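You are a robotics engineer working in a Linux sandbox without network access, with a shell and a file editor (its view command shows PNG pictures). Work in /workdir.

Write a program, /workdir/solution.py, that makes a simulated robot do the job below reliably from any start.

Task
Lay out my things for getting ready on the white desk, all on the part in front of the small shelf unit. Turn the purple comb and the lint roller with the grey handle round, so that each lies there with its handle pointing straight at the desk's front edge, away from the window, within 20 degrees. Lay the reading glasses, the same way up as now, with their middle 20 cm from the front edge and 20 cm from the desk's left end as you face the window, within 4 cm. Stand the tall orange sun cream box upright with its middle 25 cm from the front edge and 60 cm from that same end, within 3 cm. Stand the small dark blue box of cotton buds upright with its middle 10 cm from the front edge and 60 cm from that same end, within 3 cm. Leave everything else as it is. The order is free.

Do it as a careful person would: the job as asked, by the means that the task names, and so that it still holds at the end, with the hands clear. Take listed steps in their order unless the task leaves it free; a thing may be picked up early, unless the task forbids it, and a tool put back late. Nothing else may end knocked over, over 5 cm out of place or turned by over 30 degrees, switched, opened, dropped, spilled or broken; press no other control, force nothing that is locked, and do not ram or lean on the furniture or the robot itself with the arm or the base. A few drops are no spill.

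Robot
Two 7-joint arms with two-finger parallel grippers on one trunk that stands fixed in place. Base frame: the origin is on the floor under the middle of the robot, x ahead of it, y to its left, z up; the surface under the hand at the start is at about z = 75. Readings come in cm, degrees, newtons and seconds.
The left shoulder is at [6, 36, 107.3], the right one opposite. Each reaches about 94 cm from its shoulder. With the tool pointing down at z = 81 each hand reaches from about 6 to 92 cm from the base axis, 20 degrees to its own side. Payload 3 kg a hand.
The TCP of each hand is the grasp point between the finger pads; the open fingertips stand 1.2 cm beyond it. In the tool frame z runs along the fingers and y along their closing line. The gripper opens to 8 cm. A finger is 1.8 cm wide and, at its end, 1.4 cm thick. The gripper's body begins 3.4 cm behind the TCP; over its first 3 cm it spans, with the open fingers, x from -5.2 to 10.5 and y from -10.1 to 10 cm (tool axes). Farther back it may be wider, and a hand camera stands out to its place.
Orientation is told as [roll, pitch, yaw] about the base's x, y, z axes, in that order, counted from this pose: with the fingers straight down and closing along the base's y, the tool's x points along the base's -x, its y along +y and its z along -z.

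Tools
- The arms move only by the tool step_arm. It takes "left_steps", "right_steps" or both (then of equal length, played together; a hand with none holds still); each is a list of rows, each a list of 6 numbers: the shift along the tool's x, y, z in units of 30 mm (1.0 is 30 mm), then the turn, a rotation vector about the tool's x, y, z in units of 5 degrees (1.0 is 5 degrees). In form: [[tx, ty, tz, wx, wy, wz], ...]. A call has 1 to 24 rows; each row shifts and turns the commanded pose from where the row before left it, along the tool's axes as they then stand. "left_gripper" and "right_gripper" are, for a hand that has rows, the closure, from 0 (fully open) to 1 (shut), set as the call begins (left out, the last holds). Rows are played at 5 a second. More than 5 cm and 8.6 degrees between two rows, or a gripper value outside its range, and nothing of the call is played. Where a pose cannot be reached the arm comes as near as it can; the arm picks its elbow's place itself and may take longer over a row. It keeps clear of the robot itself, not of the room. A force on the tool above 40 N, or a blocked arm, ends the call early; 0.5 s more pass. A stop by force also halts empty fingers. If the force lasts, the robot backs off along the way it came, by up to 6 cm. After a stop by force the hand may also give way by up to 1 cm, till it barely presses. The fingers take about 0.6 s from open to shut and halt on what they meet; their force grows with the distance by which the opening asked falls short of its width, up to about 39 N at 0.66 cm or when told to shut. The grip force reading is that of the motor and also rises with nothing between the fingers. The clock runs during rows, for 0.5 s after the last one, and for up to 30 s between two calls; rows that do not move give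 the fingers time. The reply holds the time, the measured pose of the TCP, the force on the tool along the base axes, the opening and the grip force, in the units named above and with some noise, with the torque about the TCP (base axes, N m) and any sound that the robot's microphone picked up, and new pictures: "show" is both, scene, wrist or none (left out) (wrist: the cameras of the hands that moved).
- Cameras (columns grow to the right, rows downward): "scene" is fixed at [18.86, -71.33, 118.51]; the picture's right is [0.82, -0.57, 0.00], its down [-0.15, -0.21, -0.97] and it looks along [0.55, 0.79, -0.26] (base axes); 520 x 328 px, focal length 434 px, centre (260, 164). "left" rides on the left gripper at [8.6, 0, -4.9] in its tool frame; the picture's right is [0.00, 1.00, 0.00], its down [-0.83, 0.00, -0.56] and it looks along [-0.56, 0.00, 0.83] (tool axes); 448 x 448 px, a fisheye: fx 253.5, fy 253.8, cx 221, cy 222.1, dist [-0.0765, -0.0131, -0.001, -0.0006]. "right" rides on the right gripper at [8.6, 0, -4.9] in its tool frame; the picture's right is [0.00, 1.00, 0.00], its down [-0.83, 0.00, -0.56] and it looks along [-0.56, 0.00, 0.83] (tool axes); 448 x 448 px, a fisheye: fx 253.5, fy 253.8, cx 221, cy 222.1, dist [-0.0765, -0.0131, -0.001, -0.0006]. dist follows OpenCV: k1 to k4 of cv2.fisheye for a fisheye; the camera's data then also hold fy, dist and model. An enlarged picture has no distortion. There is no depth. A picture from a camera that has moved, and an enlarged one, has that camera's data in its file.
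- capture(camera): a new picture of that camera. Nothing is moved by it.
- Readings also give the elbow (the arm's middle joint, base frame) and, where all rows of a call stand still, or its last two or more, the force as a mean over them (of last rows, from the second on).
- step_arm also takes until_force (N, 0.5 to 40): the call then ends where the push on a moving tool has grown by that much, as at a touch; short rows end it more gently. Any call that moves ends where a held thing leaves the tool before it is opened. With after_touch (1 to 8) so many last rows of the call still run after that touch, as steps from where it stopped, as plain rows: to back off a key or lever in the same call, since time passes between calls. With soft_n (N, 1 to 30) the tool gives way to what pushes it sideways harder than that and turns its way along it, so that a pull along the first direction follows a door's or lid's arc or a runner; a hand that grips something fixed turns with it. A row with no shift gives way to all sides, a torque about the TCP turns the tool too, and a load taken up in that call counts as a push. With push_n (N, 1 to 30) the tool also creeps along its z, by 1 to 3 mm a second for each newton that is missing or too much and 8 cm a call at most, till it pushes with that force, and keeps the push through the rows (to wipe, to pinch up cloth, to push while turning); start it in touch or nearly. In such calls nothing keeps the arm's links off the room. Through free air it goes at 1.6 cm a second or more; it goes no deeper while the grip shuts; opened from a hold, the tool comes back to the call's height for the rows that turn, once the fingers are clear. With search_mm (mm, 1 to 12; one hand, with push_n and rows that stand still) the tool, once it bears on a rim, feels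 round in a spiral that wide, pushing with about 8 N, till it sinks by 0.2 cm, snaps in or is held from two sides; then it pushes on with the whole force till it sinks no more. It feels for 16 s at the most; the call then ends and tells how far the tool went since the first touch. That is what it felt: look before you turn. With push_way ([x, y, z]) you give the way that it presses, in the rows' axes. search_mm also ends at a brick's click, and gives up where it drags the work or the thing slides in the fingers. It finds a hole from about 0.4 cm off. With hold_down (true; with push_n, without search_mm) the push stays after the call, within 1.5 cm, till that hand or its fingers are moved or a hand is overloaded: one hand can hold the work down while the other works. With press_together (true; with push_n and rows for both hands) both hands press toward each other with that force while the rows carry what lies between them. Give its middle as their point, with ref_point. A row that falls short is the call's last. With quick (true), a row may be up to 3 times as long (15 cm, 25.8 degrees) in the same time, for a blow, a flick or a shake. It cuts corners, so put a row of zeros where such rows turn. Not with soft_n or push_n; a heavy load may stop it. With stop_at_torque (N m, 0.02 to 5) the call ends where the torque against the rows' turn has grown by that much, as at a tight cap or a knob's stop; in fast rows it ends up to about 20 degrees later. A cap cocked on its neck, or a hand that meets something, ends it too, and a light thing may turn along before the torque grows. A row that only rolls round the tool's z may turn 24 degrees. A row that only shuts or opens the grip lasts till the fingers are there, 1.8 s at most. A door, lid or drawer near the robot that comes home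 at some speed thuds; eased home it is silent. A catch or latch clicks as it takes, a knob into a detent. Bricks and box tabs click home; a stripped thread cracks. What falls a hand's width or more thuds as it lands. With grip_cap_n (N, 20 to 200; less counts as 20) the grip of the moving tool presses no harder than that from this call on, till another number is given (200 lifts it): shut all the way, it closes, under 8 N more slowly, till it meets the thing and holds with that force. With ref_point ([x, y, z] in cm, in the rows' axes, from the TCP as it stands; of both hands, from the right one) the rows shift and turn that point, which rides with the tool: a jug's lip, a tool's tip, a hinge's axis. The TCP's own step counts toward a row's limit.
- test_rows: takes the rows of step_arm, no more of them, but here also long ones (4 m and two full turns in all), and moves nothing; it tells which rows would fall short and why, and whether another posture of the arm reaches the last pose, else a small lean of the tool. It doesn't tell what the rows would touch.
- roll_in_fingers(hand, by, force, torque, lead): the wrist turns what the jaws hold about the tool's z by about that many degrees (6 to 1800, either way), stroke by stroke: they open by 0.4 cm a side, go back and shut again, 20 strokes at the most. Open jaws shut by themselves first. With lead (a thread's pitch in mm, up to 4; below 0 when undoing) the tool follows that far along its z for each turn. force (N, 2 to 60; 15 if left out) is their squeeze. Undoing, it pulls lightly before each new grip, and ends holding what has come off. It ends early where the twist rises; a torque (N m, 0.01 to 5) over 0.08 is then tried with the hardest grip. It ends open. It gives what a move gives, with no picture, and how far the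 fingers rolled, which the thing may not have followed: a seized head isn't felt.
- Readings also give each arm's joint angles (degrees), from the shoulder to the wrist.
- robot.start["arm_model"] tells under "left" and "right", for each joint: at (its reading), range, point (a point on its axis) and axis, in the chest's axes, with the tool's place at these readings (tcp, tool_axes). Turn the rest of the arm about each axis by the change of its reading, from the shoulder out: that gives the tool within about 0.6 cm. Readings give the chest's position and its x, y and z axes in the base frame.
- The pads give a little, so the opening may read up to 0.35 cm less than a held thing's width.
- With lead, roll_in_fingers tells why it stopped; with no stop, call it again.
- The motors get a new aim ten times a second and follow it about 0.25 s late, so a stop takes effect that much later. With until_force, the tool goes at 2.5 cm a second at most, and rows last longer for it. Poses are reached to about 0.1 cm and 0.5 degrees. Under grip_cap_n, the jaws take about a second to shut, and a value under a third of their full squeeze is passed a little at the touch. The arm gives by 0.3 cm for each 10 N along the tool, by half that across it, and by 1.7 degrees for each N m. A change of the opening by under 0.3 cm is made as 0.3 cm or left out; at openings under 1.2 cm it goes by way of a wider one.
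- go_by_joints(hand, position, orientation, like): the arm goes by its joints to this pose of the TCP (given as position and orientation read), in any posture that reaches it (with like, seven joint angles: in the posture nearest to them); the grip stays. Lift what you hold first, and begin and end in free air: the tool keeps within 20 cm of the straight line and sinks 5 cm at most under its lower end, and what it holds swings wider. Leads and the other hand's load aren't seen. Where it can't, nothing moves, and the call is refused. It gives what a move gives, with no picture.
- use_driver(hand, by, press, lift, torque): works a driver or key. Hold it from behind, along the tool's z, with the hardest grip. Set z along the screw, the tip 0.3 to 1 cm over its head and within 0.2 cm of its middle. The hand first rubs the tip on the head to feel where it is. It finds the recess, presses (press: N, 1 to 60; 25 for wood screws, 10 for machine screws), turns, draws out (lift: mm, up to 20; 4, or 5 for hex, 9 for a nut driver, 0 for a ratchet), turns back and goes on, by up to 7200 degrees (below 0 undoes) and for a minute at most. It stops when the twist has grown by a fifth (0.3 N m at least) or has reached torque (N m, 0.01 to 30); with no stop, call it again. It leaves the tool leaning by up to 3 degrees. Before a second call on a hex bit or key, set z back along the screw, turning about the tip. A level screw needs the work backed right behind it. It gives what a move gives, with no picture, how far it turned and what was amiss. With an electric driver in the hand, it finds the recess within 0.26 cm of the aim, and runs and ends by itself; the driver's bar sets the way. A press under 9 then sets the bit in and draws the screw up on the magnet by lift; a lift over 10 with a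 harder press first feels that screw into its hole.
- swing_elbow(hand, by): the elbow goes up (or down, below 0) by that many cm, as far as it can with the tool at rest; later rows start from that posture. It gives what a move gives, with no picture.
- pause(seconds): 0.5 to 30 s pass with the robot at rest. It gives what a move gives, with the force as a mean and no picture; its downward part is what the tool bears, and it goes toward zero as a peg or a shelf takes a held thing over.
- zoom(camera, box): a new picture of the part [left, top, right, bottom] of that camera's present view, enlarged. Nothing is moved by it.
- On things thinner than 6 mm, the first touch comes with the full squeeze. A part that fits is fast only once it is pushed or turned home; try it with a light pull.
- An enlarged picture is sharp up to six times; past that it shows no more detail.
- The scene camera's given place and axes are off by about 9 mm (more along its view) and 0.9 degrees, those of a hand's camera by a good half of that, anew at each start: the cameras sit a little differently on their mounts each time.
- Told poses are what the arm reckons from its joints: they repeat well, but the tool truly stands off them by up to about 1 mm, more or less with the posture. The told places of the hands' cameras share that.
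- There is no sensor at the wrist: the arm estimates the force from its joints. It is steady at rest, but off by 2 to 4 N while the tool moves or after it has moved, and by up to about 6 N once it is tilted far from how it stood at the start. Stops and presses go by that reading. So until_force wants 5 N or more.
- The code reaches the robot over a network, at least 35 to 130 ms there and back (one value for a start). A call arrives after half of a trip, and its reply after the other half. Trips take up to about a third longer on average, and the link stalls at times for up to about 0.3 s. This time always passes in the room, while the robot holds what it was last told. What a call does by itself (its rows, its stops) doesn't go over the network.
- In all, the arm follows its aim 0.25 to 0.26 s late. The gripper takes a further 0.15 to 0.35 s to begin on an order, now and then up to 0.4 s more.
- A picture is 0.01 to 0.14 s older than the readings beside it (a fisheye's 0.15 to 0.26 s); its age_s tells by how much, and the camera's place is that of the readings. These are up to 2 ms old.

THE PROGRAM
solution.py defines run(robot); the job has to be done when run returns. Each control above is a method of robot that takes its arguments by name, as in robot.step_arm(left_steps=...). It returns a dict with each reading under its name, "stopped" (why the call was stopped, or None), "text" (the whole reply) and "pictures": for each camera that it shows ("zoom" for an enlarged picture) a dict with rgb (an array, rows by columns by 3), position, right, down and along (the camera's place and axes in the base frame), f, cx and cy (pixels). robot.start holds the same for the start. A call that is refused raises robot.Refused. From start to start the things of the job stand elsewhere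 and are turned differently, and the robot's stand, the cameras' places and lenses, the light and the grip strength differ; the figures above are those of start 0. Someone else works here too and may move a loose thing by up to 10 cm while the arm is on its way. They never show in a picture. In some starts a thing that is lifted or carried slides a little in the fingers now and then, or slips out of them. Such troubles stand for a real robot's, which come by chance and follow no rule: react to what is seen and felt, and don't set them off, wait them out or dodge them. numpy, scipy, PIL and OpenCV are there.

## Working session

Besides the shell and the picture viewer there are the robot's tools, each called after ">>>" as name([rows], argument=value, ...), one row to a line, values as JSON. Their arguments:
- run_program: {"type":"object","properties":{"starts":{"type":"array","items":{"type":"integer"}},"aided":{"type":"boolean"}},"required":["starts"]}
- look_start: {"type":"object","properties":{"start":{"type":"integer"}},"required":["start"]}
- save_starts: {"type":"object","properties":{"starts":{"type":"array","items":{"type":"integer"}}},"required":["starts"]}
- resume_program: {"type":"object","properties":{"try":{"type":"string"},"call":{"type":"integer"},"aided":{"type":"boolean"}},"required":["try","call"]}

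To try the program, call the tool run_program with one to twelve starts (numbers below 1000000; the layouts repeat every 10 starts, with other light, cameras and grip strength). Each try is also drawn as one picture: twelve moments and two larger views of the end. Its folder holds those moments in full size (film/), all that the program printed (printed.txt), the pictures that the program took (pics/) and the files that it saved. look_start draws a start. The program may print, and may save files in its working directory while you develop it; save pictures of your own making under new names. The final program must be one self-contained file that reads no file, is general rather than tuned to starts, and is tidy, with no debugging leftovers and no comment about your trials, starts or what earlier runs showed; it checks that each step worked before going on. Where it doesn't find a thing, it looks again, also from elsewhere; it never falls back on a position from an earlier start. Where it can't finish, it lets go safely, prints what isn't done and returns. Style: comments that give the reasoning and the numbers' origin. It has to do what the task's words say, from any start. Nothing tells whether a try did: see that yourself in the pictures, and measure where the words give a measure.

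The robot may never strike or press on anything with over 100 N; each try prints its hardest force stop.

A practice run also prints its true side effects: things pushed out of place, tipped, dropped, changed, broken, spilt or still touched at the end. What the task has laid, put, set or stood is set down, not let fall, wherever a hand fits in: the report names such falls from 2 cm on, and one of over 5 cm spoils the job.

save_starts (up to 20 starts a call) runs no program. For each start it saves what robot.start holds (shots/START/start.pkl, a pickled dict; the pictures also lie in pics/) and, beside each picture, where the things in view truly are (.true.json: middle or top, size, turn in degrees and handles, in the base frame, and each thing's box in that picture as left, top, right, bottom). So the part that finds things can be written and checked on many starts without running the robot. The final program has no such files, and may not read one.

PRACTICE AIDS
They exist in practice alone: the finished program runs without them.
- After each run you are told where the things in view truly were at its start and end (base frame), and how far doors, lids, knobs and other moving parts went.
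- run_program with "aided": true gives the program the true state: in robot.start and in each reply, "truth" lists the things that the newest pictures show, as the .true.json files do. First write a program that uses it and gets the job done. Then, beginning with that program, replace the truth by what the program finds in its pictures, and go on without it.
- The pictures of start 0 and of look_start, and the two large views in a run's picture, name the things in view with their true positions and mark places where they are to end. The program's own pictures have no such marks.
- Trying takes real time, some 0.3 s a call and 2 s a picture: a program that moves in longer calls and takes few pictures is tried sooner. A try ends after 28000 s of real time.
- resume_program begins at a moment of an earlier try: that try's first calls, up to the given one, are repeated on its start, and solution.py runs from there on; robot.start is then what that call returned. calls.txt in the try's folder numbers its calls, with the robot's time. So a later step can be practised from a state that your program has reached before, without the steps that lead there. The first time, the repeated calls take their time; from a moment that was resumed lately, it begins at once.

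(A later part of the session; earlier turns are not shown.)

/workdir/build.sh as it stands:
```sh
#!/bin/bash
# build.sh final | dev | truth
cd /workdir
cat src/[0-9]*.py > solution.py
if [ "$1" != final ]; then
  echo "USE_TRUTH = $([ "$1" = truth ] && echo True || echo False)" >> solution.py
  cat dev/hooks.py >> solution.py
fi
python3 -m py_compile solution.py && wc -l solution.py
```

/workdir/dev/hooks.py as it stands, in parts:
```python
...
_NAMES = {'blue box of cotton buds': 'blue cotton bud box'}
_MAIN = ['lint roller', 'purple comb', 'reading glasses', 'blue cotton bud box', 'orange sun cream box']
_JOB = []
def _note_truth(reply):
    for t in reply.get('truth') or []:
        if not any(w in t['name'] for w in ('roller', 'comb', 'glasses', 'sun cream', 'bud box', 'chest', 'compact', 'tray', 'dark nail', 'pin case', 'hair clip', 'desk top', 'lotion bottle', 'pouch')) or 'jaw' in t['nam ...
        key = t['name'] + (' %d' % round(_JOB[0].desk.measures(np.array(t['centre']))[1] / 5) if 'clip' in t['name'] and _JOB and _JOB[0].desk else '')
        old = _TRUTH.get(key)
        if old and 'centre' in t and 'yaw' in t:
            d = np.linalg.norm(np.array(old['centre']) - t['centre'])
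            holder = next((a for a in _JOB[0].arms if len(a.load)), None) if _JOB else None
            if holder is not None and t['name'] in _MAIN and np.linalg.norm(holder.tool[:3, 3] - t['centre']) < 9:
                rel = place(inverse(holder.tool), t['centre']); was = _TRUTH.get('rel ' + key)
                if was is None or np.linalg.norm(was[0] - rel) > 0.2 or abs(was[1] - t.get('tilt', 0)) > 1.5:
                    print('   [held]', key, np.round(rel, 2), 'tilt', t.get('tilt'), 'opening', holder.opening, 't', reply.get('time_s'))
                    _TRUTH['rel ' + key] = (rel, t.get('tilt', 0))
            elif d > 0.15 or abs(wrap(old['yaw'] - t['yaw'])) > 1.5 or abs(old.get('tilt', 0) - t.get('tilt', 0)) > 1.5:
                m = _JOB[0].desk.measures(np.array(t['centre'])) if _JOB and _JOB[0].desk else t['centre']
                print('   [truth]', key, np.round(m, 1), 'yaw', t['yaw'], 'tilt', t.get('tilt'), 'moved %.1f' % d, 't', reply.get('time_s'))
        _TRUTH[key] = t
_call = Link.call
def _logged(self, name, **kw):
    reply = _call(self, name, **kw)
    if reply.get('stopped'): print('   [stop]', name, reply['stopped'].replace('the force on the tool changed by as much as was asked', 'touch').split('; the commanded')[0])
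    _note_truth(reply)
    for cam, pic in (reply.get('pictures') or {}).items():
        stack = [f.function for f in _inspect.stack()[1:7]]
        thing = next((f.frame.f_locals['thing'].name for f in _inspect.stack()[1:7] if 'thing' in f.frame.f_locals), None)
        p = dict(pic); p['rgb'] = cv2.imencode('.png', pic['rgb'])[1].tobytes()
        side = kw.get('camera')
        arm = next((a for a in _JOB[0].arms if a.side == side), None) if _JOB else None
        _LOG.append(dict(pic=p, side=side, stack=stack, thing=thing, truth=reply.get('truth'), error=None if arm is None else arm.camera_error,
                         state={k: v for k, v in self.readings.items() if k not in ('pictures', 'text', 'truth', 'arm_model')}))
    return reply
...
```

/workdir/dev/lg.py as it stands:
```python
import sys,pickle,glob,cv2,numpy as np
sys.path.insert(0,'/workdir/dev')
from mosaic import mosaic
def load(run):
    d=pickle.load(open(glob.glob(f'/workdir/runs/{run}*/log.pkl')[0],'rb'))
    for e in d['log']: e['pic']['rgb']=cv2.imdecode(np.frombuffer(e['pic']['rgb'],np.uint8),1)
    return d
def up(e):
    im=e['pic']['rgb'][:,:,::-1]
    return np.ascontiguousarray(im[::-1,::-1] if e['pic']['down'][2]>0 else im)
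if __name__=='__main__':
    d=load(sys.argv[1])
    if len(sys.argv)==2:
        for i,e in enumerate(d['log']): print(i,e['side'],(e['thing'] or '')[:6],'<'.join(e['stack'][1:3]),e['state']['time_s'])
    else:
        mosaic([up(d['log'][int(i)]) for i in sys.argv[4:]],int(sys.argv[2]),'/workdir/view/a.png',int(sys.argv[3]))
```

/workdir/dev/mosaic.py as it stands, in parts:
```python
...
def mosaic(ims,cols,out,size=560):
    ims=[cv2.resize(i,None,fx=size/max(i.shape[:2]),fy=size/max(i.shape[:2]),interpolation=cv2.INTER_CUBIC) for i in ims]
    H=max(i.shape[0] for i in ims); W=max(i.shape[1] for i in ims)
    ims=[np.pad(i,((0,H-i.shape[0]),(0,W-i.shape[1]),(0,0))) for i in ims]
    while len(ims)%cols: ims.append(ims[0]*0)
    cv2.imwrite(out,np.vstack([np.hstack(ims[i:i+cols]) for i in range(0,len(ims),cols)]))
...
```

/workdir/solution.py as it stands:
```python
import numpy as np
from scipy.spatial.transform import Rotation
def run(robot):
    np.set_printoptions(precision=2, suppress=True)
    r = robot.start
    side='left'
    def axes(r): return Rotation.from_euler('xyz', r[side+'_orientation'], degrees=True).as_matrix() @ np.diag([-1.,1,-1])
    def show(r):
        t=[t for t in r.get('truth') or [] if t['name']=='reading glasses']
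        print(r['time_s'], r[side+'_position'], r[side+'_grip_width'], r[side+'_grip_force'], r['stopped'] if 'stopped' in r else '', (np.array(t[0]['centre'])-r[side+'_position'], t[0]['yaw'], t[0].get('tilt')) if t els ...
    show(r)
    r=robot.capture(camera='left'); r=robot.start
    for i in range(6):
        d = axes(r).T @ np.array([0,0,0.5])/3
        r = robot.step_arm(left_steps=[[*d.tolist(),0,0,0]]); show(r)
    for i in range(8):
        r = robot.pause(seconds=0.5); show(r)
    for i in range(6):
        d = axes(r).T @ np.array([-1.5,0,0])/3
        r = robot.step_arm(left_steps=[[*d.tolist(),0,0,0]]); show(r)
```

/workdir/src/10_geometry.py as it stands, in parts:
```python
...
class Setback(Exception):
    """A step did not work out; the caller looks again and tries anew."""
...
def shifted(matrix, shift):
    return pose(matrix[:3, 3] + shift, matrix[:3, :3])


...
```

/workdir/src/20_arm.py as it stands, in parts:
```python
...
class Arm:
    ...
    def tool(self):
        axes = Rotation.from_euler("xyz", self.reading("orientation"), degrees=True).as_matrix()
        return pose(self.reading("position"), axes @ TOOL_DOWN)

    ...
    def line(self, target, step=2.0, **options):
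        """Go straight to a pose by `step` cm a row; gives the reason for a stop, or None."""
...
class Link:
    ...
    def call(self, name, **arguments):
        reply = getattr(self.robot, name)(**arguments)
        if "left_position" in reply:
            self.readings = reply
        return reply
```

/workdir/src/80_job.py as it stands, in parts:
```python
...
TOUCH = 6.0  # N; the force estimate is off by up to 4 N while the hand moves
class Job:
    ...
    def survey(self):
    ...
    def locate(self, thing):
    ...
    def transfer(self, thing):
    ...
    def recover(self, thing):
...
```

```bash
cd /workdir && cat dev/mosaic.py && cat > dev/sel.py <<'EOF'
import sys,glob,pickle,cv2,numpy as np
sys.path.insert(0,'/workdir/dev')
from mosaic import mosaic
from lg import up
def load(path):
    d=pickle.load(open(path+'/log.pkl','rb'))
    for e in d['log']: e['pic']['rgb']=cv2.imdecode(np.frombuffer(e['pic']['rgb'],np.uint8),1)
    return d
def runs(pat): return [p for q in pat.split(',') for p in sorted(glob.glob(f'/workdir/runs/{q}*')) if glob.glob(p+'/log.pkl')]
if __name__=='__main__':
    ims=[]
    for p in runs(sys.argv[1]):
        d=load(p)
        es=[e for e in d['log'] if eval(sys.argv[4],dict(e=e,s=e['stack'],t=e['thing'] or ''))]
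        if len(sys.argv)>5: es=[es[int(i)] for i in sys.argv[5].split(',') if int(i)<len(es)]
        ims+=[up(e) for e in es]
    print(len(ims)); mosaic(ims,int(sys.argv[2]),'/workdir/view/a.png',int(sys.argv[3]))
EOF
python3 dev/sel.py 006 4 448 "'calibrate' in s"
```

```text
import sys,pickle,glob,cv2,numpy as np
def mosaic(ims,cols,out,size=560):
    ims=[cv2.resize(i,None,fx=size/max(i.shape[:2]),fy=size/max(i.shape[:2]),interpolation=cv2.INTER_CUBIC) for i in ims]
    H=max(i.shape[0] for i in ims); W=max(i.shape[1] for i in ims)
    ims=[np.pad(i,((0,H-i.shape[0]),(0,W-i.shape[1]),(0,0))) for i in ims]
    while len(ims)%cols: ims.append(ims[0]*0)
    cv2.imwrite(out,np.vstack([np.hstack(ims[i:i+cols]) for i in range(0,len(ims),cols)]))
def load(f):
    if f.endswith('.png'): return cv2.imread(f)
    p=pickle.load(open(f,'rb')); p=p.get('pic',p); im=p['rgb'][:,:,::-1]
    return im[::-1,::-1] if p['down'][2]>0 else im
if __name__=='__main__':
    mosaic([load(f) for f in sys.argv[3:]],int(sys.argv[1]),'view/a.png',int(sys.argv[2]))
11
```

View /workdir/view/a.png

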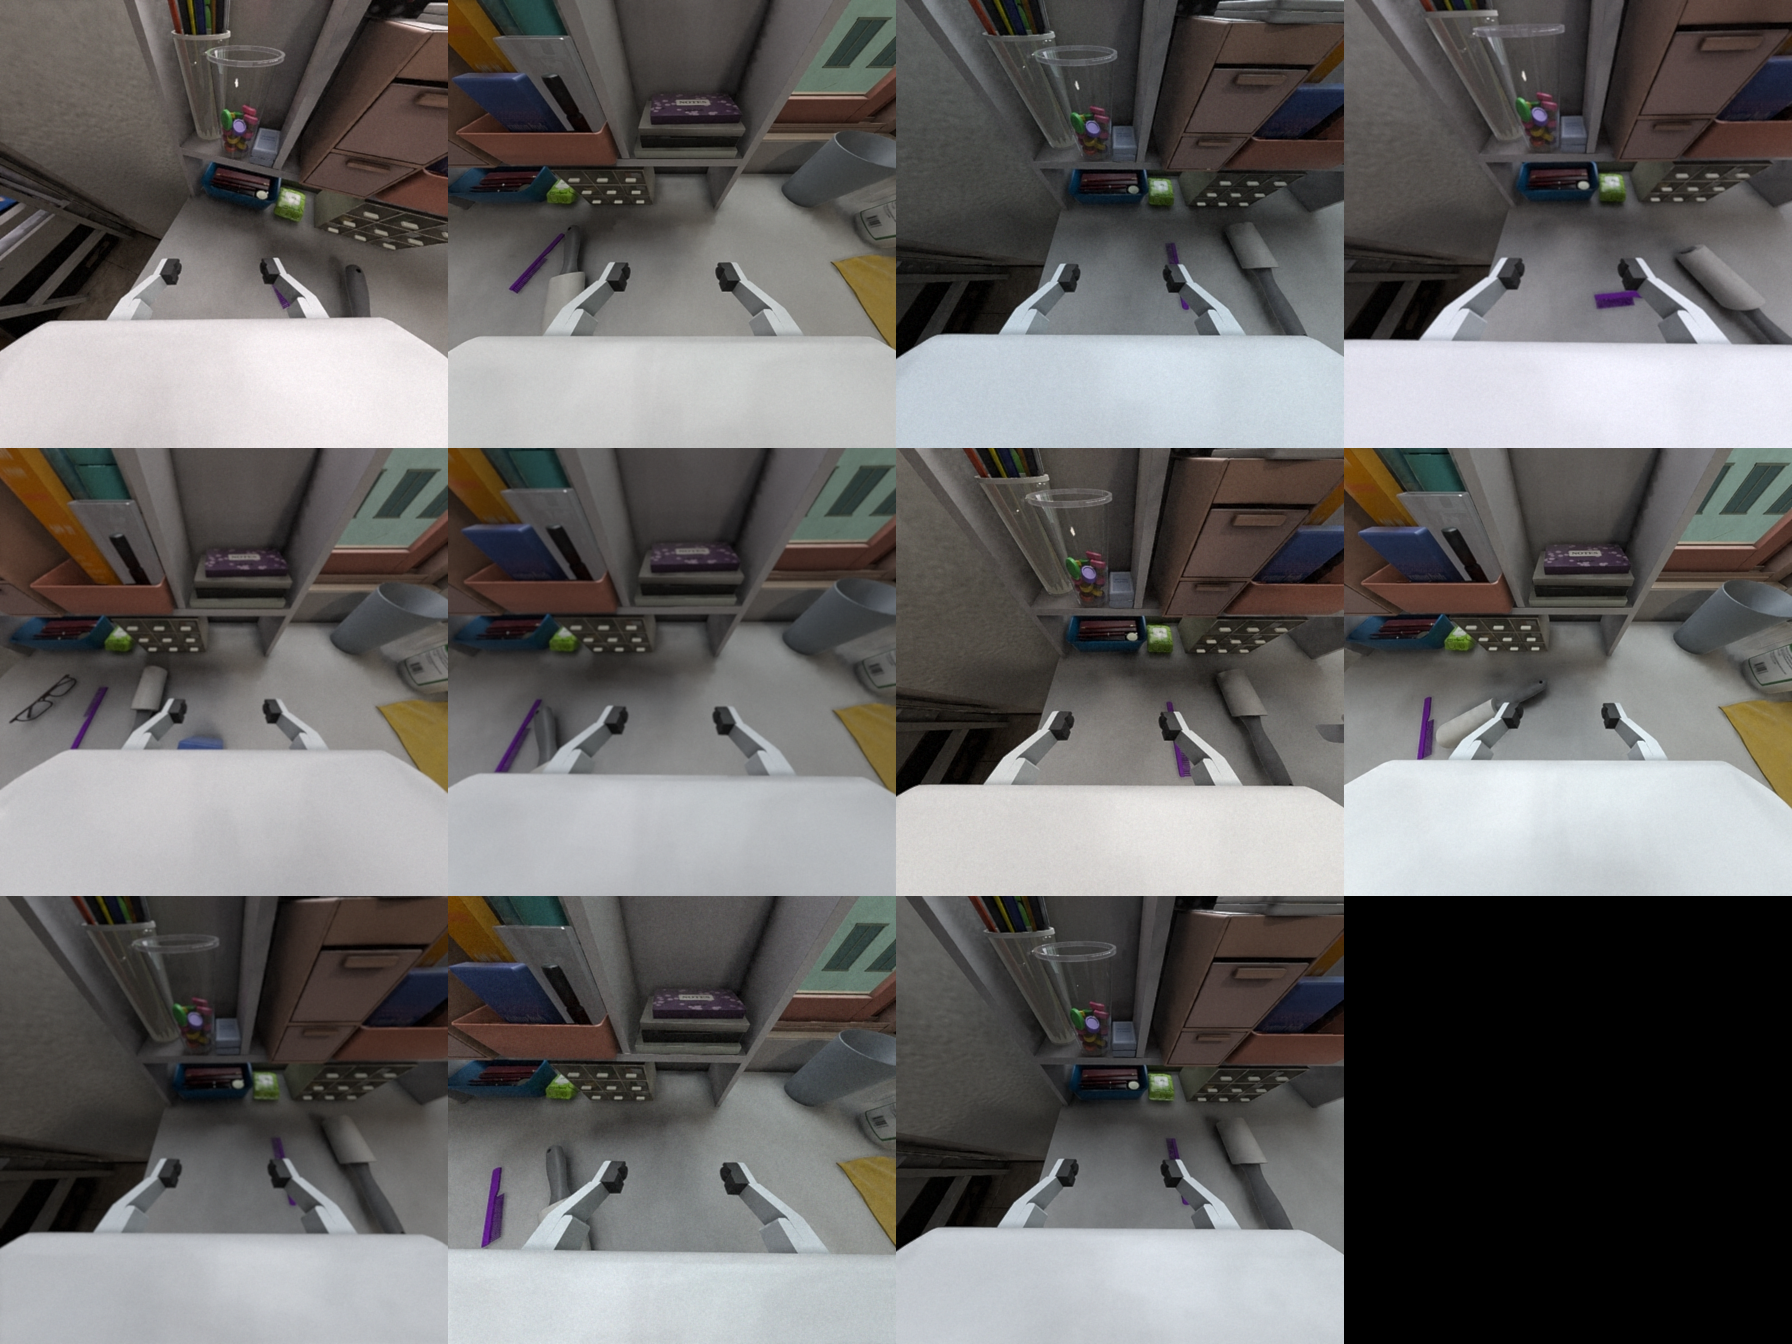

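```bash
cd /workdir && python3 dev/sel.py 006 6 330 "('survey' in s) or (t[:4] in('lint','purp') and 'close_look' in s)" 0,1,2,3,5,6
```

```text
36
```

View /workdir/view/a.png

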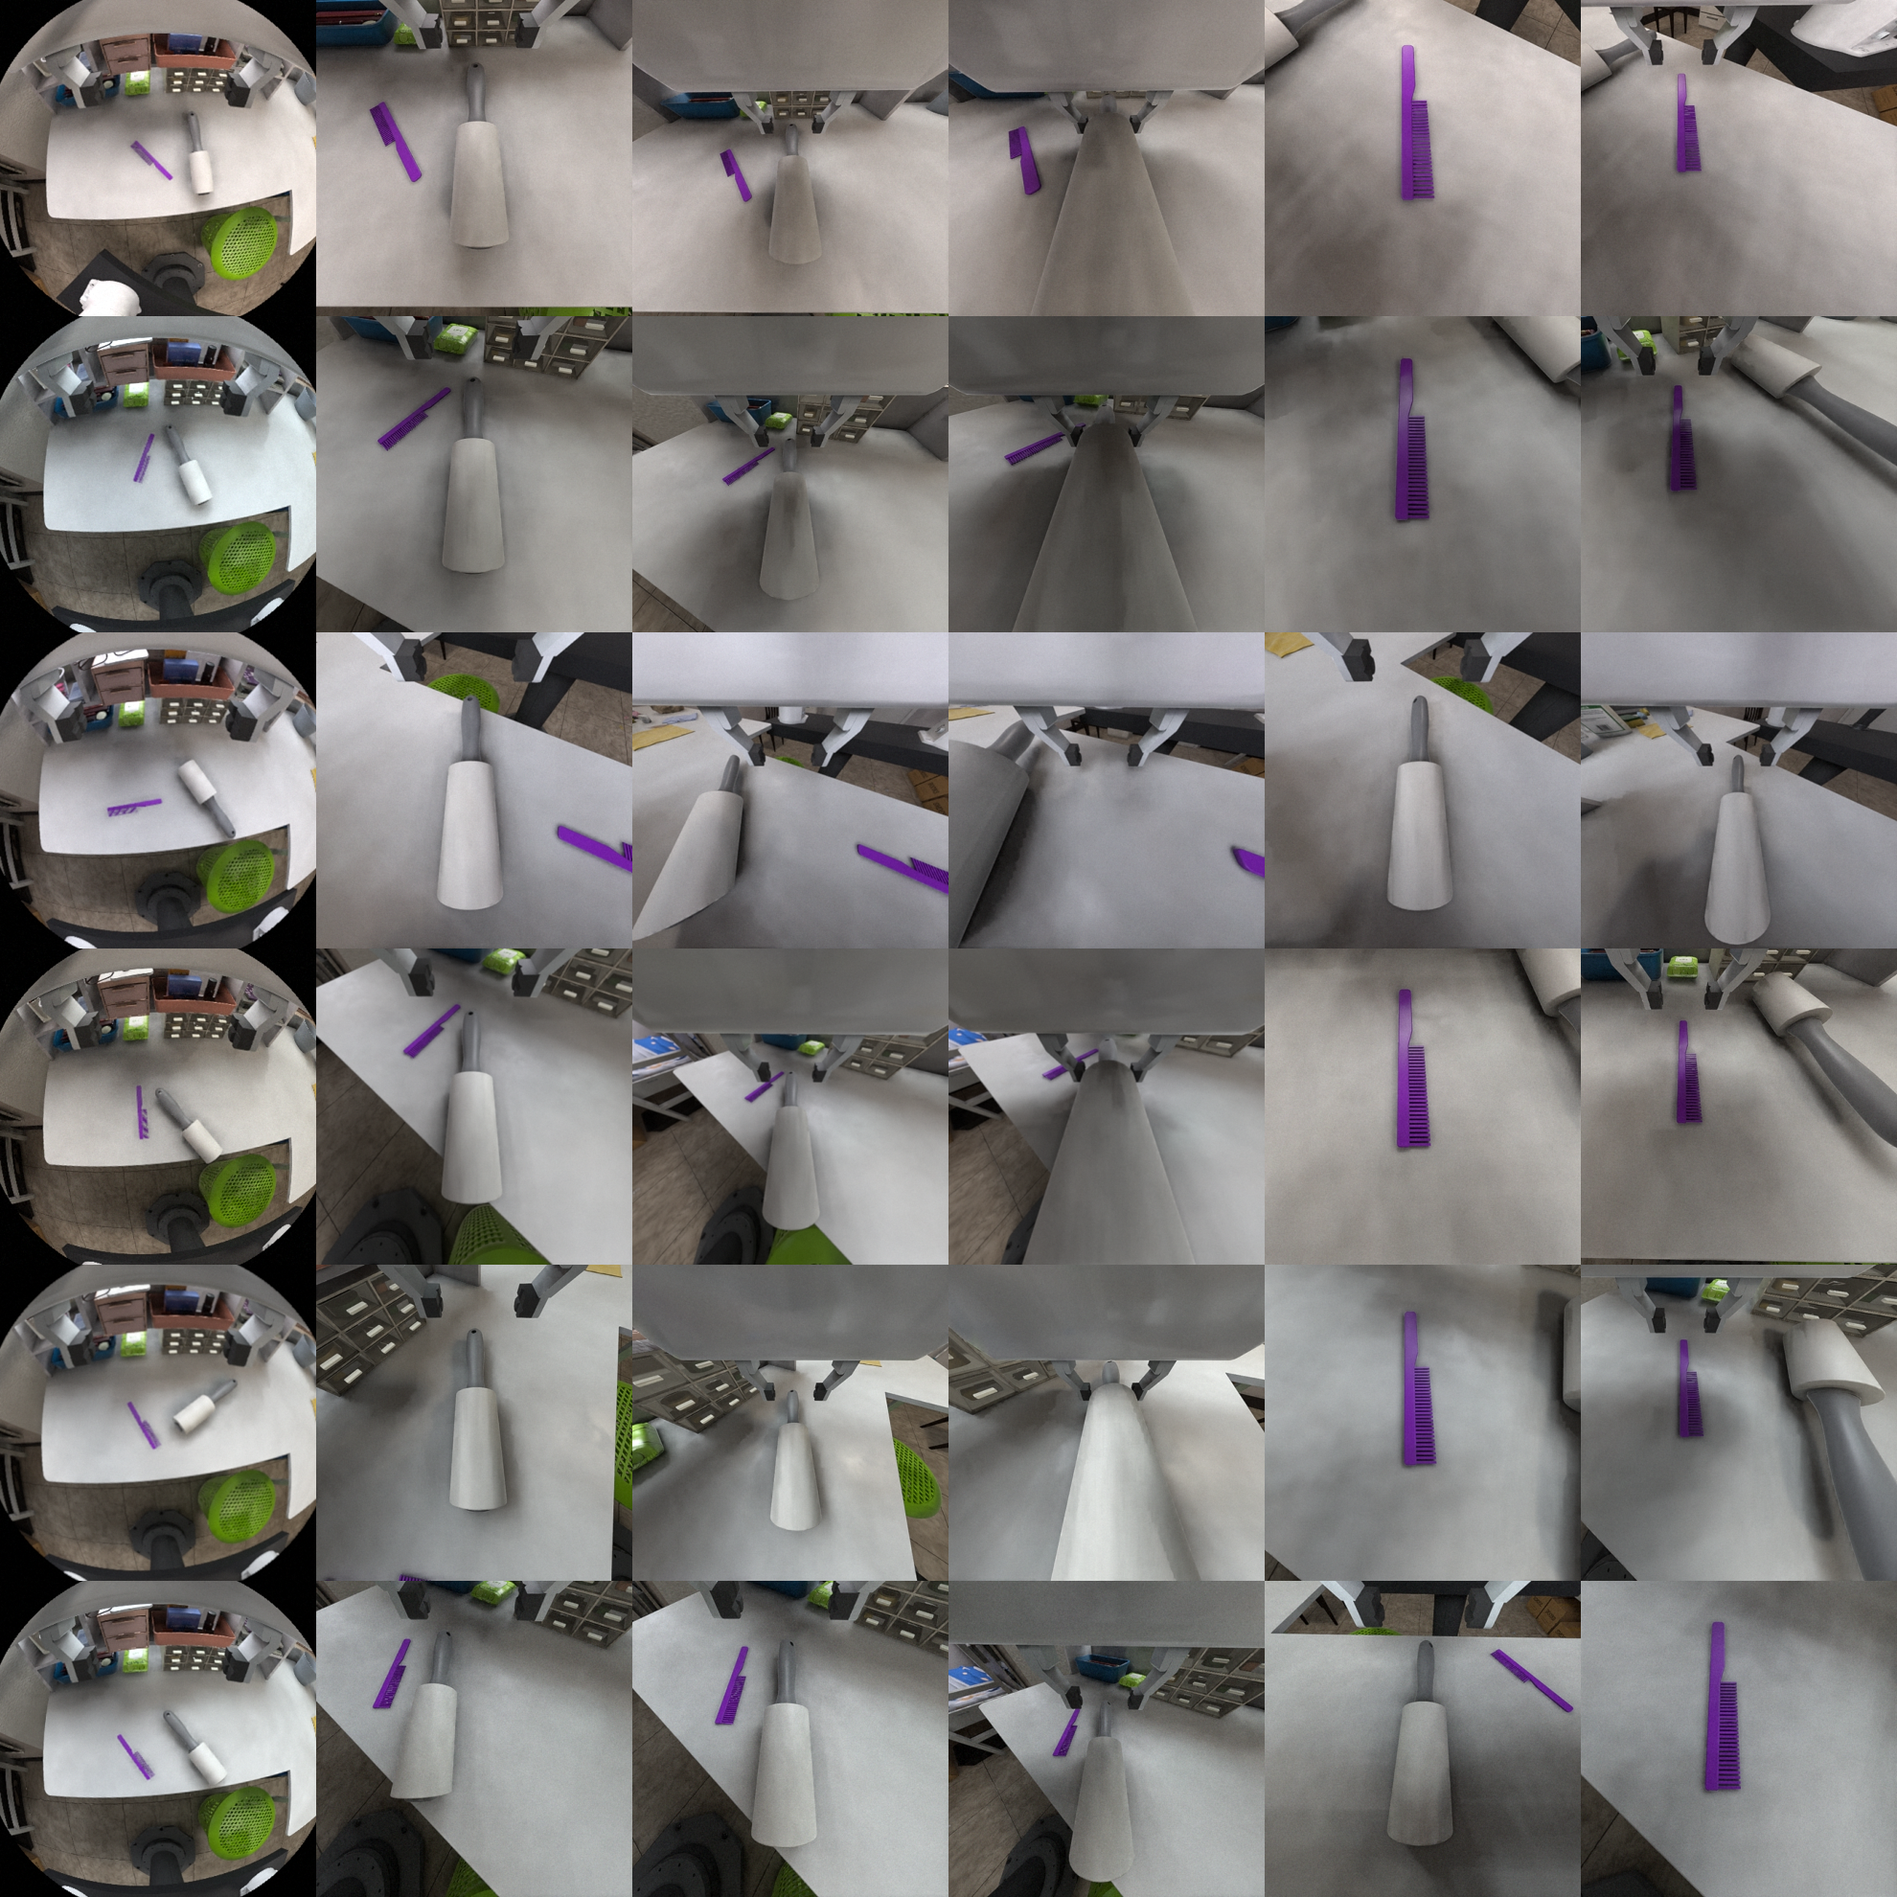

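```bash
cd /workdir && python3 - <<'EOF'
s=open('src/80_job.py').read()
import re
s=re.sub(r"\n *print\('(touch|down|grip|hover)'.*", "", s)
open('src/80_job.py','w').write(s)
s=open('dev/hooks.py').read()
s=s.replace("if reply.get('stopped'): print(","if reply.get('stopped') and not ('as was asked' in reply['stopped'] and kw.get('until_force') == TOUCH and len(kw.get('left_steps') or kw.get('right_steps')) > 8): print(")
s=s.replace("if holder is not None and t['name'] in _MAIN and np.linalg.norm(holder.tool[:3, 3] - t['centre']) < 9:","if holder is not None and t['name'] in _MAIN and t['name'] == _HELD[0] and np.linalg.norm(holder.tool[:3, 3] - t['centre']) < 9:")
s=s.replace("_JOB = []","_JOB = []\n_HELD = [None]")
s=s.replace("    reply = _call(self, name, **kw)\n","    reply = _call(self, name, **kw)\n    _HELD[0] = next((f.frame.f_locals['thing'].name for f in _inspect.stack(0)[1:9] if 'thing' in f.frame.f_locals), None); _HELD[0] = _NAMES.get(_HELD[0], _HELD[0])\n")
s=s.replace("np.linalg.norm(was[0] - rel) > 0.2","np.linalg.norm(was[0] - rel) > 0.3")
open('dev/hooks.py','w').write(s)
EOF
./build.sh truth && cat >> solution.py <<'EOF'
def _watch(self, thing, arm, plan):
    home = arm.tool
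    for i in range(6):
        for d in (8, 0):
            arm.line(shifted(home, -d * self.desk.rightward + 0.3*d*Z))
            self.link.call('capture', camera=arm.side) if i == 5 and d == 0 else None
            if arm.opening < 1: raise Setback('lost %d' % i)
Job.watch = _watch
def _run(self):
    self.survey()
    for thing in self.things[3:]:
        try:
            self.locate(thing); self.transfer(thing)
        except Setback as setback:
            print(f"{thing.name}: {setback}"); self.recover(thing); break
Job.run = _run
EOF
```

```text
1141 solution.py
```

>>> run_program(starts=[12,14,20,27,28,29], aided=true)

```text
start 12: the program ran to its end; ended at 144 s after 108 calls; force stops 0; side effects: none; picture: runs/008_start12/film.png
truly, at the start (base frame, cm): purple comb middle [70.4, 6.5, 75.2], turned -22.0 degrees; window desk top top [68.5, 0.0, 75.0], turned -90.0 degrees; lint roller middle [67.7, -3.4, 77.6], turned -163.0 degrees; reading glasses middle [85.2, 10.3, 103.9], turned -60.0 degrees; orange sun cream box middle [91.2, -2.7, 97.5], turned -90.0 degrees; blue cotton bud box middle [88.1, -3.6, 94.3], turned -90.0 degrees
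truly, at the end (base frame, cm): purple comb middle [70.4, 6.5, 75.2], turned -22.0 degrees; window desk top top [68.5, 0.0, 75.0], turned -90.0 degrees; lint roller middle [67.7, -3.4, 77.6], turned -163.0 degrees; reading glasses middle [85.5, 10.4, 103.9], turned -51.0 degrees; orange sun cream box middle [76.9, -21.2, 82.1], turned -91.0 degrees; blue cotton bud box middle [61.9, -21.0, 78.9], turned -96.0 degrees; black hair clip middle [85.0, -10.1, 92.1], turned -84.0 degrees; black hair clip jaw middle [86.2, -9.9, 91.7], turned to -0.0 degrees (shut 0.0, open 55.0); nail polish cap middle [88.7, -10.3, 96.6], turned -90.0 degrees; dark nail polish middle [88.7, -10.3, 93.2], turned -90.0 degrees; black hair clip middle [84.8, -4.8, 92.1], turned -94.0 degrees; grey notebook middle [91.9, -27.3, 90.6], turned -90.0 degrees; black notebook middle [92.3, -27.7, 91.9], turned -89.0 degrees; cream notebook middle [92.7, -28.1, 93.1], turned -91.0 degrees; black hair clip jaw middle [86.0, -4.9, 91.7], turned to -0.0 degrees (shut 0.0, open 55.0); purple notebook middle [93.1, -28.5, 94.1], turned -88.0 degrees
truly, parts that move: upper pink drawer slides from 0 (shut) to 90 (open) mm: 0 at the start, 0 to 0 on the way, 0 at the end; lower pink drawer slides from 0 (shut) to 90 (open) mm: 0 at the start, 0 to 0 on the way, 0 at the end; brown hair clip jaw turns from 0 (shut) to 55 (open) degrees: -0 at the start, -0 to -0 on the way, -0 at the end; black hair clip jaw turns from 0 (shut) to 55 (open) degrees: -0 at the start, -0 to -0 on the way, -0 at the end; black hair clip jaw turns from 0 (shut) to 55 (open) degrees: -0 at the start, -0 to -0 on the way, -0 at the end; black hair clip jaw turns from 0 (shut) to 55 (open) degrees: -0 at the start, -0 to -0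 on the way, -0 at the end; top right organiser drawer slides from 0 (shut) to 85 (open) mm: 0 at the start, 0 to 0 on the way, 0 at the end; middle right organiser drawer slides from 0 (shut) to 85 (open) mm: 0 at the start, 0 to 0 on the way, 0 at the end
   [held] blue cotton bud box [-2.79  0.03  1.42] tilt 1 opening 7.22 t 28.3
   [truth] reading glasses [ 33.7  28.6 103.9] yaw -51.0 tilt 0 moved 0.3 t 94.8
   [held] orange sun cream box [-5.71 -0.01  4.43] tilt 0 opening 4.09 t 102.1
   [stop] step_arm stopped in row 5 (right hand): touch
orange sun cream box: the right hand fell short by 0.6 cm (stopped in row 5 (right hand): the force on the tool changed by as much as was asked; the commanded pose now lies on the row's line, as far along as the tool got)
recover 4.12 [24.74 59.95 89.3 ]
cpu 2 s

start 14: the program ran to its end; ended at 126 s after 97 calls; force stops 0; side effects: none; picture: runs/008_start14/film.png
truly, at the start (base frame, cm): purple comb middle [65.0, 13.0, 75.2], turned 0.0 degrees; window desk top top [68.5, 5.0, 75.0], turned -90.0 degrees; lint roller middle [60.6, 2.4, 77.6], turned -145.0 degrees; reading glasses middle [85.2, 15.3, 103.9], turned -60.0 degrees; orange sun cream box middle [91.3, 2.3, 97.5], turned -90.0 degrees; blue cotton bud box middle [88.2, 1.4, 94.3], turned -90.0 degrees; white compact middle [87.4, 12.7, 102.1], turned -83.0 degrees; purple game counter middle [86.7, 30.3, 94.3], turned -77.0 degrees; upper pink drawer middle [89.0, 14.0, 96.8], slid to 0.0 (shut 0.0, open 9.0); pink game counter middle [88.2, 29.0, 94.9], turned -82.0 degrees; clear plastic cup middle [88.3, 30.9, 95.0], turned -90.0 degrees; spotted pouch middle [95.6, 16.7, 103.8]; pink mini chest middle [90.5, 14.0, 95.9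], turned -90.0 degrees; pink game counter middle [89.8, 29.7, 95.2], turned -88.0 degrees; pink game counter middle [88.0, 29.2, 93.2], turned -82.0 degrees; blue ballpoint pen middle [89.8, 36.6, 97.4], turned -90.0 degrees
truly, at the end (base frame, cm): purple comb middle [65.0, 13.0, 75.2], turned 0.0 degrees; window desk top top [68.5, 5.0, 75.0], turned -90.0 degrees; lint roller middle [60.6, 2.4, 77.6], turned -145.0 degrees; reading glasses middle [85.5, 15.6, 103.9], turned -50.0 degrees; orange sun cream box middle [76.7, -16.0, 82.1], turned -90.0 degrees; blue cotton bud box middle [61.2, -16.1, 78.9], turned -91.0 degrees; black hair clip middle [85.0, -5.1, 92.1], turned -84.0 degrees; black hair clip jaw middle [86.2, -4.9, 91.7], turned to -0.0 degrees (shut 0.0, open 55.0); nail polish cap middle [88.7, -5.3, 96.6], turned -90.0 degrees; dark nail polish middle [88.7, -5.3, 93.2], turned -90.0 degrees; black hair clip middle [84.8, 0.2, 92.1], turned -94.0 degrees; grey notebook middle [91.9, -22.3, 90.6], turned -90.0 degrees; black notebook middle [92.3, -22.7, 91.9], turned -89.0 degrees; black hair clip jaw middle [86.0, 0.2, 91.7], turned to -0.0 degrees (shut 0.0, open 55.0); cream notebook middle [92.7, -23.1, 93.1], turned -91.0 degrees; pink eraser middle [89.5, -10.7, 84.2], turned -94.0 degrees
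truly, parts that move: upper pink drawer slides from 0 (shut) to 90 (open) mm: 0 at the start, 0 to 0 on the way, 0 at the end; brown hair clip jaw turns from 0 (shut) to 55 (open) degrees: -0 at the start, -0 to -0 on the way, -0 at the end; black hair clip jaw turns from 0 (shut) to 55 (open) degrees: -0 at the start, -0 to -0 on the way, -0 at the end; lower pink drawer slides from 0 (shut) to 90 (open) mm: 0 at the start, 0 to 0 on the way, 0 at the end; black hair clip jaw turns from 0 (shut) to 55 (open) degrees: -0 at the start, -0 to -0 on the way, -0 at the end; black hair clip jaw turns from 0 (shut) to 55 (open) degrees: -0 at the start, -0 to -0 on the way, -0 at the end; top right organiser drawer slides from 0 (shut) to 85 (open) mm: 0 at the start, 0 to 0 on the way, 0 at the end; middle right organiser drawer slides from 0 (shut) to 85 (open) mm: 0 at the start, 0 to 0 on the way, 0 at the end
   [held] blue cotton bud box [-2.81  0.07  1.27] tilt 0 opening 7.19 t 27.7
   [held] blue cotton bud box [-2.99  0.06  1.24] tilt 3 opening 7.13 t 33.6
   [held] blue cotton bud box [-3.26  0.03  1.23] tilt 5 opening 7.13 t 41.3
   [held] blue cotton bud box [-3.45  0.06  0.84] tilt 0 opening 7.99 t 58.8
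   [truth] reading glasses [ 33.7  28.4 103.9] yaw -50.0 tilt 0 moved 0.4 t 81.3
   [held] orange sun cream box [-4.62 -0.05  3.42] tilt 0 opening 4.09 t 88.4
cpu 2 s

start 20: the program ran to its end; ended at 130 s after 99 calls; force stops 0; side effects: none; picture: runs/008_start20/film.png
truly, at the start (base frame, cm): purple comb middle [63.9, 12.5, 75.2], turned -36.0 degrees; window desk top top [68.5, 5.0, 75.0], turned -90.0 degrees; lint roller middle [62.8, -6.5, 77.6], turned 115.0 degrees; reading glasses middle [85.2, 15.3, 103.9], turned -60.0 degrees; orange sun cream box middle [91.3, 2.3, 97.5], turned -90.0 degrees; blue cotton bud box middle [88.2, 1.4, 94.3], turned -90.0 degrees; green game counter middle [86.2, 32.2, 95.0], turned -128.0 degrees; orange pencil middle [90.2, 39.7, 99.5], turned -90.0 degrees; purple game counter middle [86.7, 30.3, 94.3], turned -77.0 degrees; blue ballpoint pen middle [89.8, 36.6, 97.4], turned -90.0 degrees; clear plastic cup middle [88.3, 30.8, 95.0], turned -90.0 degrees; black ballpoint pen middle [89.7, 38.0, 96.8], turned -90.0 degrees; pink game counter middle [88.2, 28.9, 94.9], turned -82.0 degrees; yellow game counter middle [86.7, 31.0, 93.0], turned -88.0 degrees; white compact middle [87.5, 12.7, 102.1], turned -83.0 degrees; black ballpoint pen middle [91.4, 35.3, 97.9], turned -90.0 degrees
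truly, at the end (base frame, cm): purple comb middle [63.9, 12.5, 75.2], turned -36.0 degrees; window desk top top [68.5, 5.0, 75.0], turned -90.0 degrees; lint roller middle [62.7, -5.6, 77.6], turned 116.0 degrees; reading glasses middle [85.6, 15.6, 103.9], turned -49.0 degrees; orange sun cream box middle [76.8, -16.0, 82.1], turned -90.0 degrees; blue cotton bud box middle [61.8, -16.0, 78.9], turned -76.0 degrees; black hair clip middle [85.0, -5.1, 92.1], turned -84.0 degrees; black hair clip jaw middle [86.2, -4.9, 91.7], turned to -0.0 degrees (shut 0.0, open 55.0); nail polish cap middle [88.7, -5.3, 96.6], turned -90.0 degrees; dark nail polish middle [88.7, -5.3, 93.2], turned -90.0 degrees; black hair clip middle [84.8, 0.2, 92.1], turned -94.0 degrees; grey notebook middle [91.9, -22.3, 90.6], turned -90.0 degrees; black notebook middle [92.3, -22.7, 91.9], turned -89.0 degrees; black hair clip jaw middle [86.0, 0.1, 91.7], turned to -0.0 degrees (shut 0.0, open 55.0); cream notebook middle [92.7, -23.1, 93.1], turned -91.0 degrees; pink eraser middle [89.5, -10.7, 84.2], turned -94.0 degrees
truly, parts that move: upper pink drawer slides from 0 (shut) to 90 (open) mm: 0 at the start, 0 to 0 on the way, 0 at the end; brown hair clip jaw turns from 0 (shut) to 55 (open) degrees: -0 at the start, -0 to -0 on the way, -0 at the end; black hair clip jaw turns from 0 (shut) to 55 (open) degrees: -0 at the start, -0 to -0 on the way, -0 at the end; lower pink drawer slides from 0 (shut) to 90 (open) mm: 0 at the start, 0 to 0 on the way, 0 at the end; black hair clip jaw turns from 0 (shut) to 55 (open) degrees: -0 at the start, -0 to -0 on the way, -0 at the end; black hair clip jaw turns from 0 (shut) to 55 (open) degrees: -0 at the start, -0 to -0 on the way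, -0 at the end; top right organiser drawer slides from 0 (shut) to 85 (open) mm: 0 at the start, 0 to 0 on the way, 0 at the end; middle right organiser drawer slides from 0 (shut) to 85 (open) mm: 0 at the start, 0 to 0 on the way, 0 at the end
   [truth] blue cotton bud box [36.3 42.4 94.3] yaw -90.0 tilt 0 moved 0.2 t 27.6
   [held] blue cotton bud box [-2.85 -0.03  1.4 ] tilt 0 opening 7.2 t 30.2
   [truth] lint roller [10.9 49.6 77.6] yaw 116.0 tilt 0 moved 0.9 t 39.0
   [truth] reading glasses [ 33.8  28.4 103.9] yaw -49.0 tilt 0 moved 0.5 t 86.0
   [held] orange sun cream box [-4.57  0.    3.49] tilt 1 opening 4.09 t 93.0
cpu 2 s

start 27: the program ran to its end; ended at 63 s after 54 calls; force stops 0; side effects: bud box tipped; picture: runs/008_start27/film.png
truly, at the start (base frame, cm): purple comb middle [60.0, 8.0, 75.2], turned 0.0 degrees; window desk top top [63.5, 0.0, 75.0], turned -90.0 degrees; lint roller middle [63.3, -3.7, 77.6], turned -48.0 degrees; reading glasses middle [80.2, 10.3, 103.9], turned -60.0 degrees; orange sun cream box middle [86.2, -2.7, 97.5], turned -90.0 degrees; blue cotton bud box middle [83.1, -3.6, 94.3], turned -90.0 degrees; green game counter middle [81.2, 27.2, 95.0], turned -128.0 degrees; orange pencil middle [85.2, 34.7, 99.5], turned -90.0 degrees; blue ballpoint pen middle [84.8, 31.6, 97.4], turned -90.0 degrees; purple game counter middle [81.7, 25.3, 94.3], turned -77.0 degrees; white compact middle [82.5, 7.7, 102.1], turned -83.0 degrees; black ballpoint pen middle [84.7, 33.0, 96.8], turned -90.0 degrees; black ballpoint pen middle [86.4, 30.3, 97.9], turned -90.0 degrees; clear plastic cup middle [83.3, 25.8, 95.0], turned -90.0 degrees; pink game counter middle [83.2, 24.0, 94.9], turned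 -82.0 degrees; yellow game counter middle [83.5, 27.7, 94.6], turned -82.0 degrees
truly, at the end (base frame, cm): purple comb middle [60.0, 8.0, 75.2], turned 0.0 degrees; window desk top top [63.5, 0.0, 75.0], turned -90.0 degrees; lint roller middle [63.3, -3.7, 77.6], turned -48.0 degrees; reading glasses middle [80.2, 10.3, 103.9], turned -60.0 degrees; orange sun cream box middle [86.2, -2.7, 97.5], turned -90.0 degrees; blue cotton bud box middle [54.9, -18.6, 76.3], turned -88.0 degrees; white compact middle [82.5, 7.7, 102.1], turned -83.0 degrees; upper pink drawer middle [84.1, 9.0, 96.8], slid to 0.0 (shut 0.0, open 9.0); brown hair clip jaw middle [81.0, 0.0, 91.7], turned to -0.0 degrees (shut 0.0, open 55.0); black hair clip jaw middle [81.0, -4.9, 91.7], turned to -0.0 degrees (shut 0.0, open 55.0); pink mini chest middle [85.6, 9.0, 95.9], turned -90.0 degrees; nail polish cap middle [83.7, -10.3, 96.6], turned -90.0 degrees; lower pink drawer middle [84.1, 9.0, 91.9], slid to 0.0 (shut 0.0, open 9.0); lotion cap middle [91.3, 0.7, 108.0], turned -90.0 degrees; black hair clip jaw middle [81.2, -9.9, 91.7], turned to -0.0 degrees (shut 0.0, open 55.0); pink tray middle [83.4, -6.3, 92.3], turned -90.0 degrees
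truly, parts that move: upper pink drawer slides from 0 (shut) to 90 (open) mm: 0 at the start, 0 to 0 on the way, 0 at the end; brown hair clip jaw turns from 0 (shut) to 55 (open) degrees: -0 at the start, -0 to -0 on the way, -0 at the end; black hair clip jaw turns from 0 (shut) to 55 (open) degrees: -0 at the start, -0 to -0 on the way, -0 at the end; lower pink drawer slides from 0 (shut) to 90 (open) mm: 0 at the start, 0 to 0 on the way, 0 at the end; black hair clip jaw turns from 0 (shut) to 55 (open) degrees: -0 at the start, -0 to -0 on the way, -0 at the end; black hair clip jaw turns from 0 (shut) to 55 (open) degrees: -0 at the start, -0 to -0 on the way, -0 at the end; top right organiser drawer slides from 0 (shut) to 85 (open) mm: 0 at the start, 0 to 0 on the way, 0 at the end; middle right organiser drawer slides from 0 (shut) to 85 (open) mm: 0 at the start, 0 to 0 on the way, 0 at the end
   [held] blue cotton bud box [-2.83  0.11  1.49] tilt 0 opening 7.2 t 26.4
   [held] blue cotton bud box [-2.86  0.12  1.44] tilt 2 opening 7.15 t 49.4
   [stop] step_arm stopped in row 5 (left hand): the held thing left the tool
   [truth] blue cotton bud box [ 8.1 57.6 76.3] yaw -88.0 tilt 90 moved 6.3 t 50.8
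   [held] blue cotton bud box [-8.52 -2.29 -0.01] tilt 90 opening 0.0 t 52.2
blue box of cotton buds: lost 5
recover 0.0 [ 8.7 59.9 84.8]
cpu 1 s

start 28: the program ran to its end; ended at 132 s after 102 calls; force stops 0; side effects: none; picture: runs/008_start28/film.png
truly, at the start (base frame, cm): purple comb middle [55.5, 10.1, 75.2], turned 154.0 degrees; window desk top top [63.5, 0.0, 75.0], turned -90.0 degrees; lint roller middle [62.0, -6.0, 77.6], turned -180.0 degrees; reading glasses middle [80.2, 10.3, 103.9], turned -60.0 degrees; orange sun cream box middle [86.3, -2.7, 97.5], turned -90.0 degrees; blue cotton bud box middle [83.2, -3.6, 94.3], turned -90.0 degrees; white compact middle [82.4, 7.7, 102.1], turned -83.0 degrees; purple notebook middle [88.1, -28.5, 94.1], turned -88.0 degrees; cream notebook middle [87.7, -28.1, 93.1], turned -91.0 degrees; black notebook middle [87.3, -27.7, 91.9], turned -89.0 degrees; nail polish cap middle [83.7, -10.3, 96.6], turned -90.0 degrees; grey notebook middle [86.9, -27.3, 90.6], turned -90.0 degrees; green game counter middle [81.2, 27.2, 95.0], turned -128.0 degrees; white deodorant cap middle [90.9, -13.6, 101.4], turned -90.0 degrees; purple game counter middle [81.7, 25.3, 94.3], turned -77.0 degrees; pink game counter middle [83.2, 24.0, 94.9], turned -82.0 degrees
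truly, at the end (base frame, cm): purple comb middle [55.5, 10.1, 75.2], turned 154.0 degrees; window desk top top [63.5, 0.0, 75.0], turned -90.0 degrees; lint roller middle [62.0, -6.0, 77.6], turned -180.0 degrees; reading glasses middle [80.8, 10.6, 103.9], turned -52.0 degrees; orange sun cream box middle [71.7, -21.1, 82.1], turned -90.0 degrees; blue cotton bud box middle [56.8, -21.1, 78.9], turned -94.0 degrees; black hair clip middle [80.0, -10.1, 92.1], turned -84.0 degrees; black hair clip jaw middle [81.2, -9.9, 91.7], turned to -0.0 degrees (shut 0.0, open 55.0); nail polish cap middle [83.7, -10.3, 96.6], turned -90.0 degrees; dark nail polish middle [83.7, -10.3, 93.2], turned -90.0 degrees; black hair clip middle [79.8, -4.8, 92.1], turned -94.0 degrees; grey notebook middle [86.9, -27.3, 90.6], turned -90.0 degrees; black notebook middle [87.3, -27.7, 91.9], turned -89.0 degrees; black hair clip jaw middle [81.0, -4.8, 91.7], turned to -0.0 degrees (shut 0.0, open 55.0); cream notebook middle [87.7, -28.1, 93.1], turned -91.0 degrees; pink eraser middle [84.5, -15.7, 84.2], turned -94.0 degrees
truly, parts that move: upper pink drawer slides from 0 (shut) to 90 (open) mm: 0 at the start, 0 to 0 on the way, 0 at the end; brown hair clip jaw turns from 0 (shut) to 55 (open) degrees: -0 at the start, -0 to -0 on the way, -0 at the end; black hair clip jaw turns from 0 (shut) to 55 (open) degrees: -0 at the start, -0 to -0 on the way, -0 at the end; lower pink drawer slides from 0 (shut) to 90 (open) mm: 0 at the start, 0 to 0 on the way, 0 at the end; black hair clip jaw turns from 0 (shut) to 55 (open) degrees: -0 at the start, -0 to -0 on the way, -0 at the end; black hair clip jaw turns from 0 (shut) to 55 (open) degrees: -0 at the start, -0 to -0 on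 the way, -0 at the end; top right organiser drawer slides from 0 (shut) to 85 (open) mm: 0 at the start, 0 to 0 on the way, 0 at the end; middle right organiser drawer slides from 0 (shut) to 85 (open) mm: 0 at the start, 0 to 0 on the way, 0 at the end
   [held] blue cotton bud box [-2.87  0.15  1.35] tilt 1 opening 7.19 t 27.7
   [truth] reading glasses [ 34.   28.4 103.9] yaw -52.0 tilt 0 moved 0.7 t 88.6
   [held] orange sun cream box [-4.31 -0.    3.95] tilt 0 opening 4.12 t 96.1
cpu 2 s

start 29: the program ran to its end; ended at 137 s after 101 calls; force stops 0; side effects: none; picture: runs/008_start29/film.png
truly, at the start (base frame, cm): purple comb middle [62.2, 2.0, 75.2], turned 58.0 degrees; window desk top top [63.5, -5.0, 75.0], turned -90.0 degrees; lint roller middle [63.7, -12.4, 77.6], turned -176.0 degrees; reading glasses middle [80.2, 5.3, 103.9], turned -60.0 degrees; orange sun cream box middle [86.3, -7.7, 97.5], turned -90.0 degrees; blue cotton bud box middle [83.2, -8.6, 94.3], turned -90.0 degrees; white compact middle [82.4, 2.7, 102.1], turned -83.0 degrees; upper pink drawer middle [84.0, 4.0, 96.8], slid to 0.0 (shut 0.0, open 9.0); purple game counter middle [81.7, 20.3, 94.3], turned -77.0 degrees; spotted pouch middle [90.6, 6.7, 103.8]; pink game counter middle [83.2, 19.0, 94.9], turned -82.0 degrees; pink mini chest middle [85.5, 4.0, 95.9], turned -90.0 degrees; clear plastic cup middle [83.3, 20.9, 95.0], turned -90.0 degrees; pink game counter middle [84.8, 19.7, 95.2], turned -88.0 degrees; blue ballpoint pen middle [84.8, 26.6, 97.4], turned -90.0 degrees; lotion cap middle [91.3, -4.3, 108.0], turned -90.0 degrees
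truly, at the end (base frame, cm): purple comb middle [62.2, 2.0, 75.2], turned 58.0 degrees; window desk top top [63.5, -5.0, 75.0], turned -90.0 degrees; lint roller middle [63.7, -12.4, 77.6], turned -176.0 degrees; reading glasses middle [80.7, 5.7, 103.9], turned -54.0 degrees; orange sun cream box middle [71.7, -26.0, 82.1], turned -90.0 degrees; blue cotton bud box middle [56.8, -26.1, 78.9], turned -96.0 degrees; black hair clip middle [80.0, -15.1, 92.1], turned -84.0 degrees; black hair clip jaw middle [81.2, -14.9, 91.7], turned to -0.0 degrees (shut 0.0, open 55.0); nail polish cap middle [83.7, -15.3, 96.6], turned -90.0 degrees; dark nail polish middle [83.7, -15.3, 93.2], turned -90.0 degrees; black hair clip middle [79.8, -9.8, 92.1], turned -94.0 degrees; grey notebook middle [86.9, -32.3, 90.6], turned -90.0 degrees; black notebook middle [87.3, -32.7, 91.9], turned -89.0 degrees; cream notebook middle [87.7, -33.1, 93.1], turned -91.0 degrees; black hair clip jaw middle [81.0, -9.8, 91.7], turned to -0.0 degrees (shut 0.0, open 55.0); pink eraser middle [84.5, -20.7, 84.2], turned -94.0 degrees
truly, parts that move: upper pink drawer slides from 0 (shut) to 90 (open) mm: 0 at the start, 0 to 0 on the way, 0 at the end; brown hair clip jaw turns from 0 (shut) to 55 (open) degrees: -0 at the start, -0 to -0 on the way, -0 at the end; black hair clip jaw turns from 0 (shut) to 55 (open) degrees: -0 at the start, -0 to -0 on the way, -0 at the end; lower pink drawer slides from 0 (shut) to 90 (open) mm: 0 at the start, 0 to 0 on the way, 0 at the end; black hair clip jaw turns from 0 (shut) to 55 (open) degrees: -0 at the start, -0 to -0 on the way, -0 at the end; top left organiser drawer slides from 0 (shut) to 85 (open) mm: 0 at the start, 0 to 0 on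 the way, 0 at the end; black hair clip jaw turns from 0 (shut) to 55 (open) degrees: -0 at the start, -0 to -0 on the way, -0 at the end; top right organiser drawer slides from 0 (shut) to 85 (open) mm: 0 at the start, 0 to 0 on the way, 0 at the end
   [held] blue cotton bud box [-2.83  0.    1.33] tilt 0 opening 7.22 t 31.0
   [truth] reading glasses [ 33.9  28.3 103.9] yaw -54.0 tilt 0 moved 0.6 t 91.0
   [held] orange sun cream box [-4.33  0.04  3.88] tilt 1 opening 4.12 t 98.7
cpu 2 s
```

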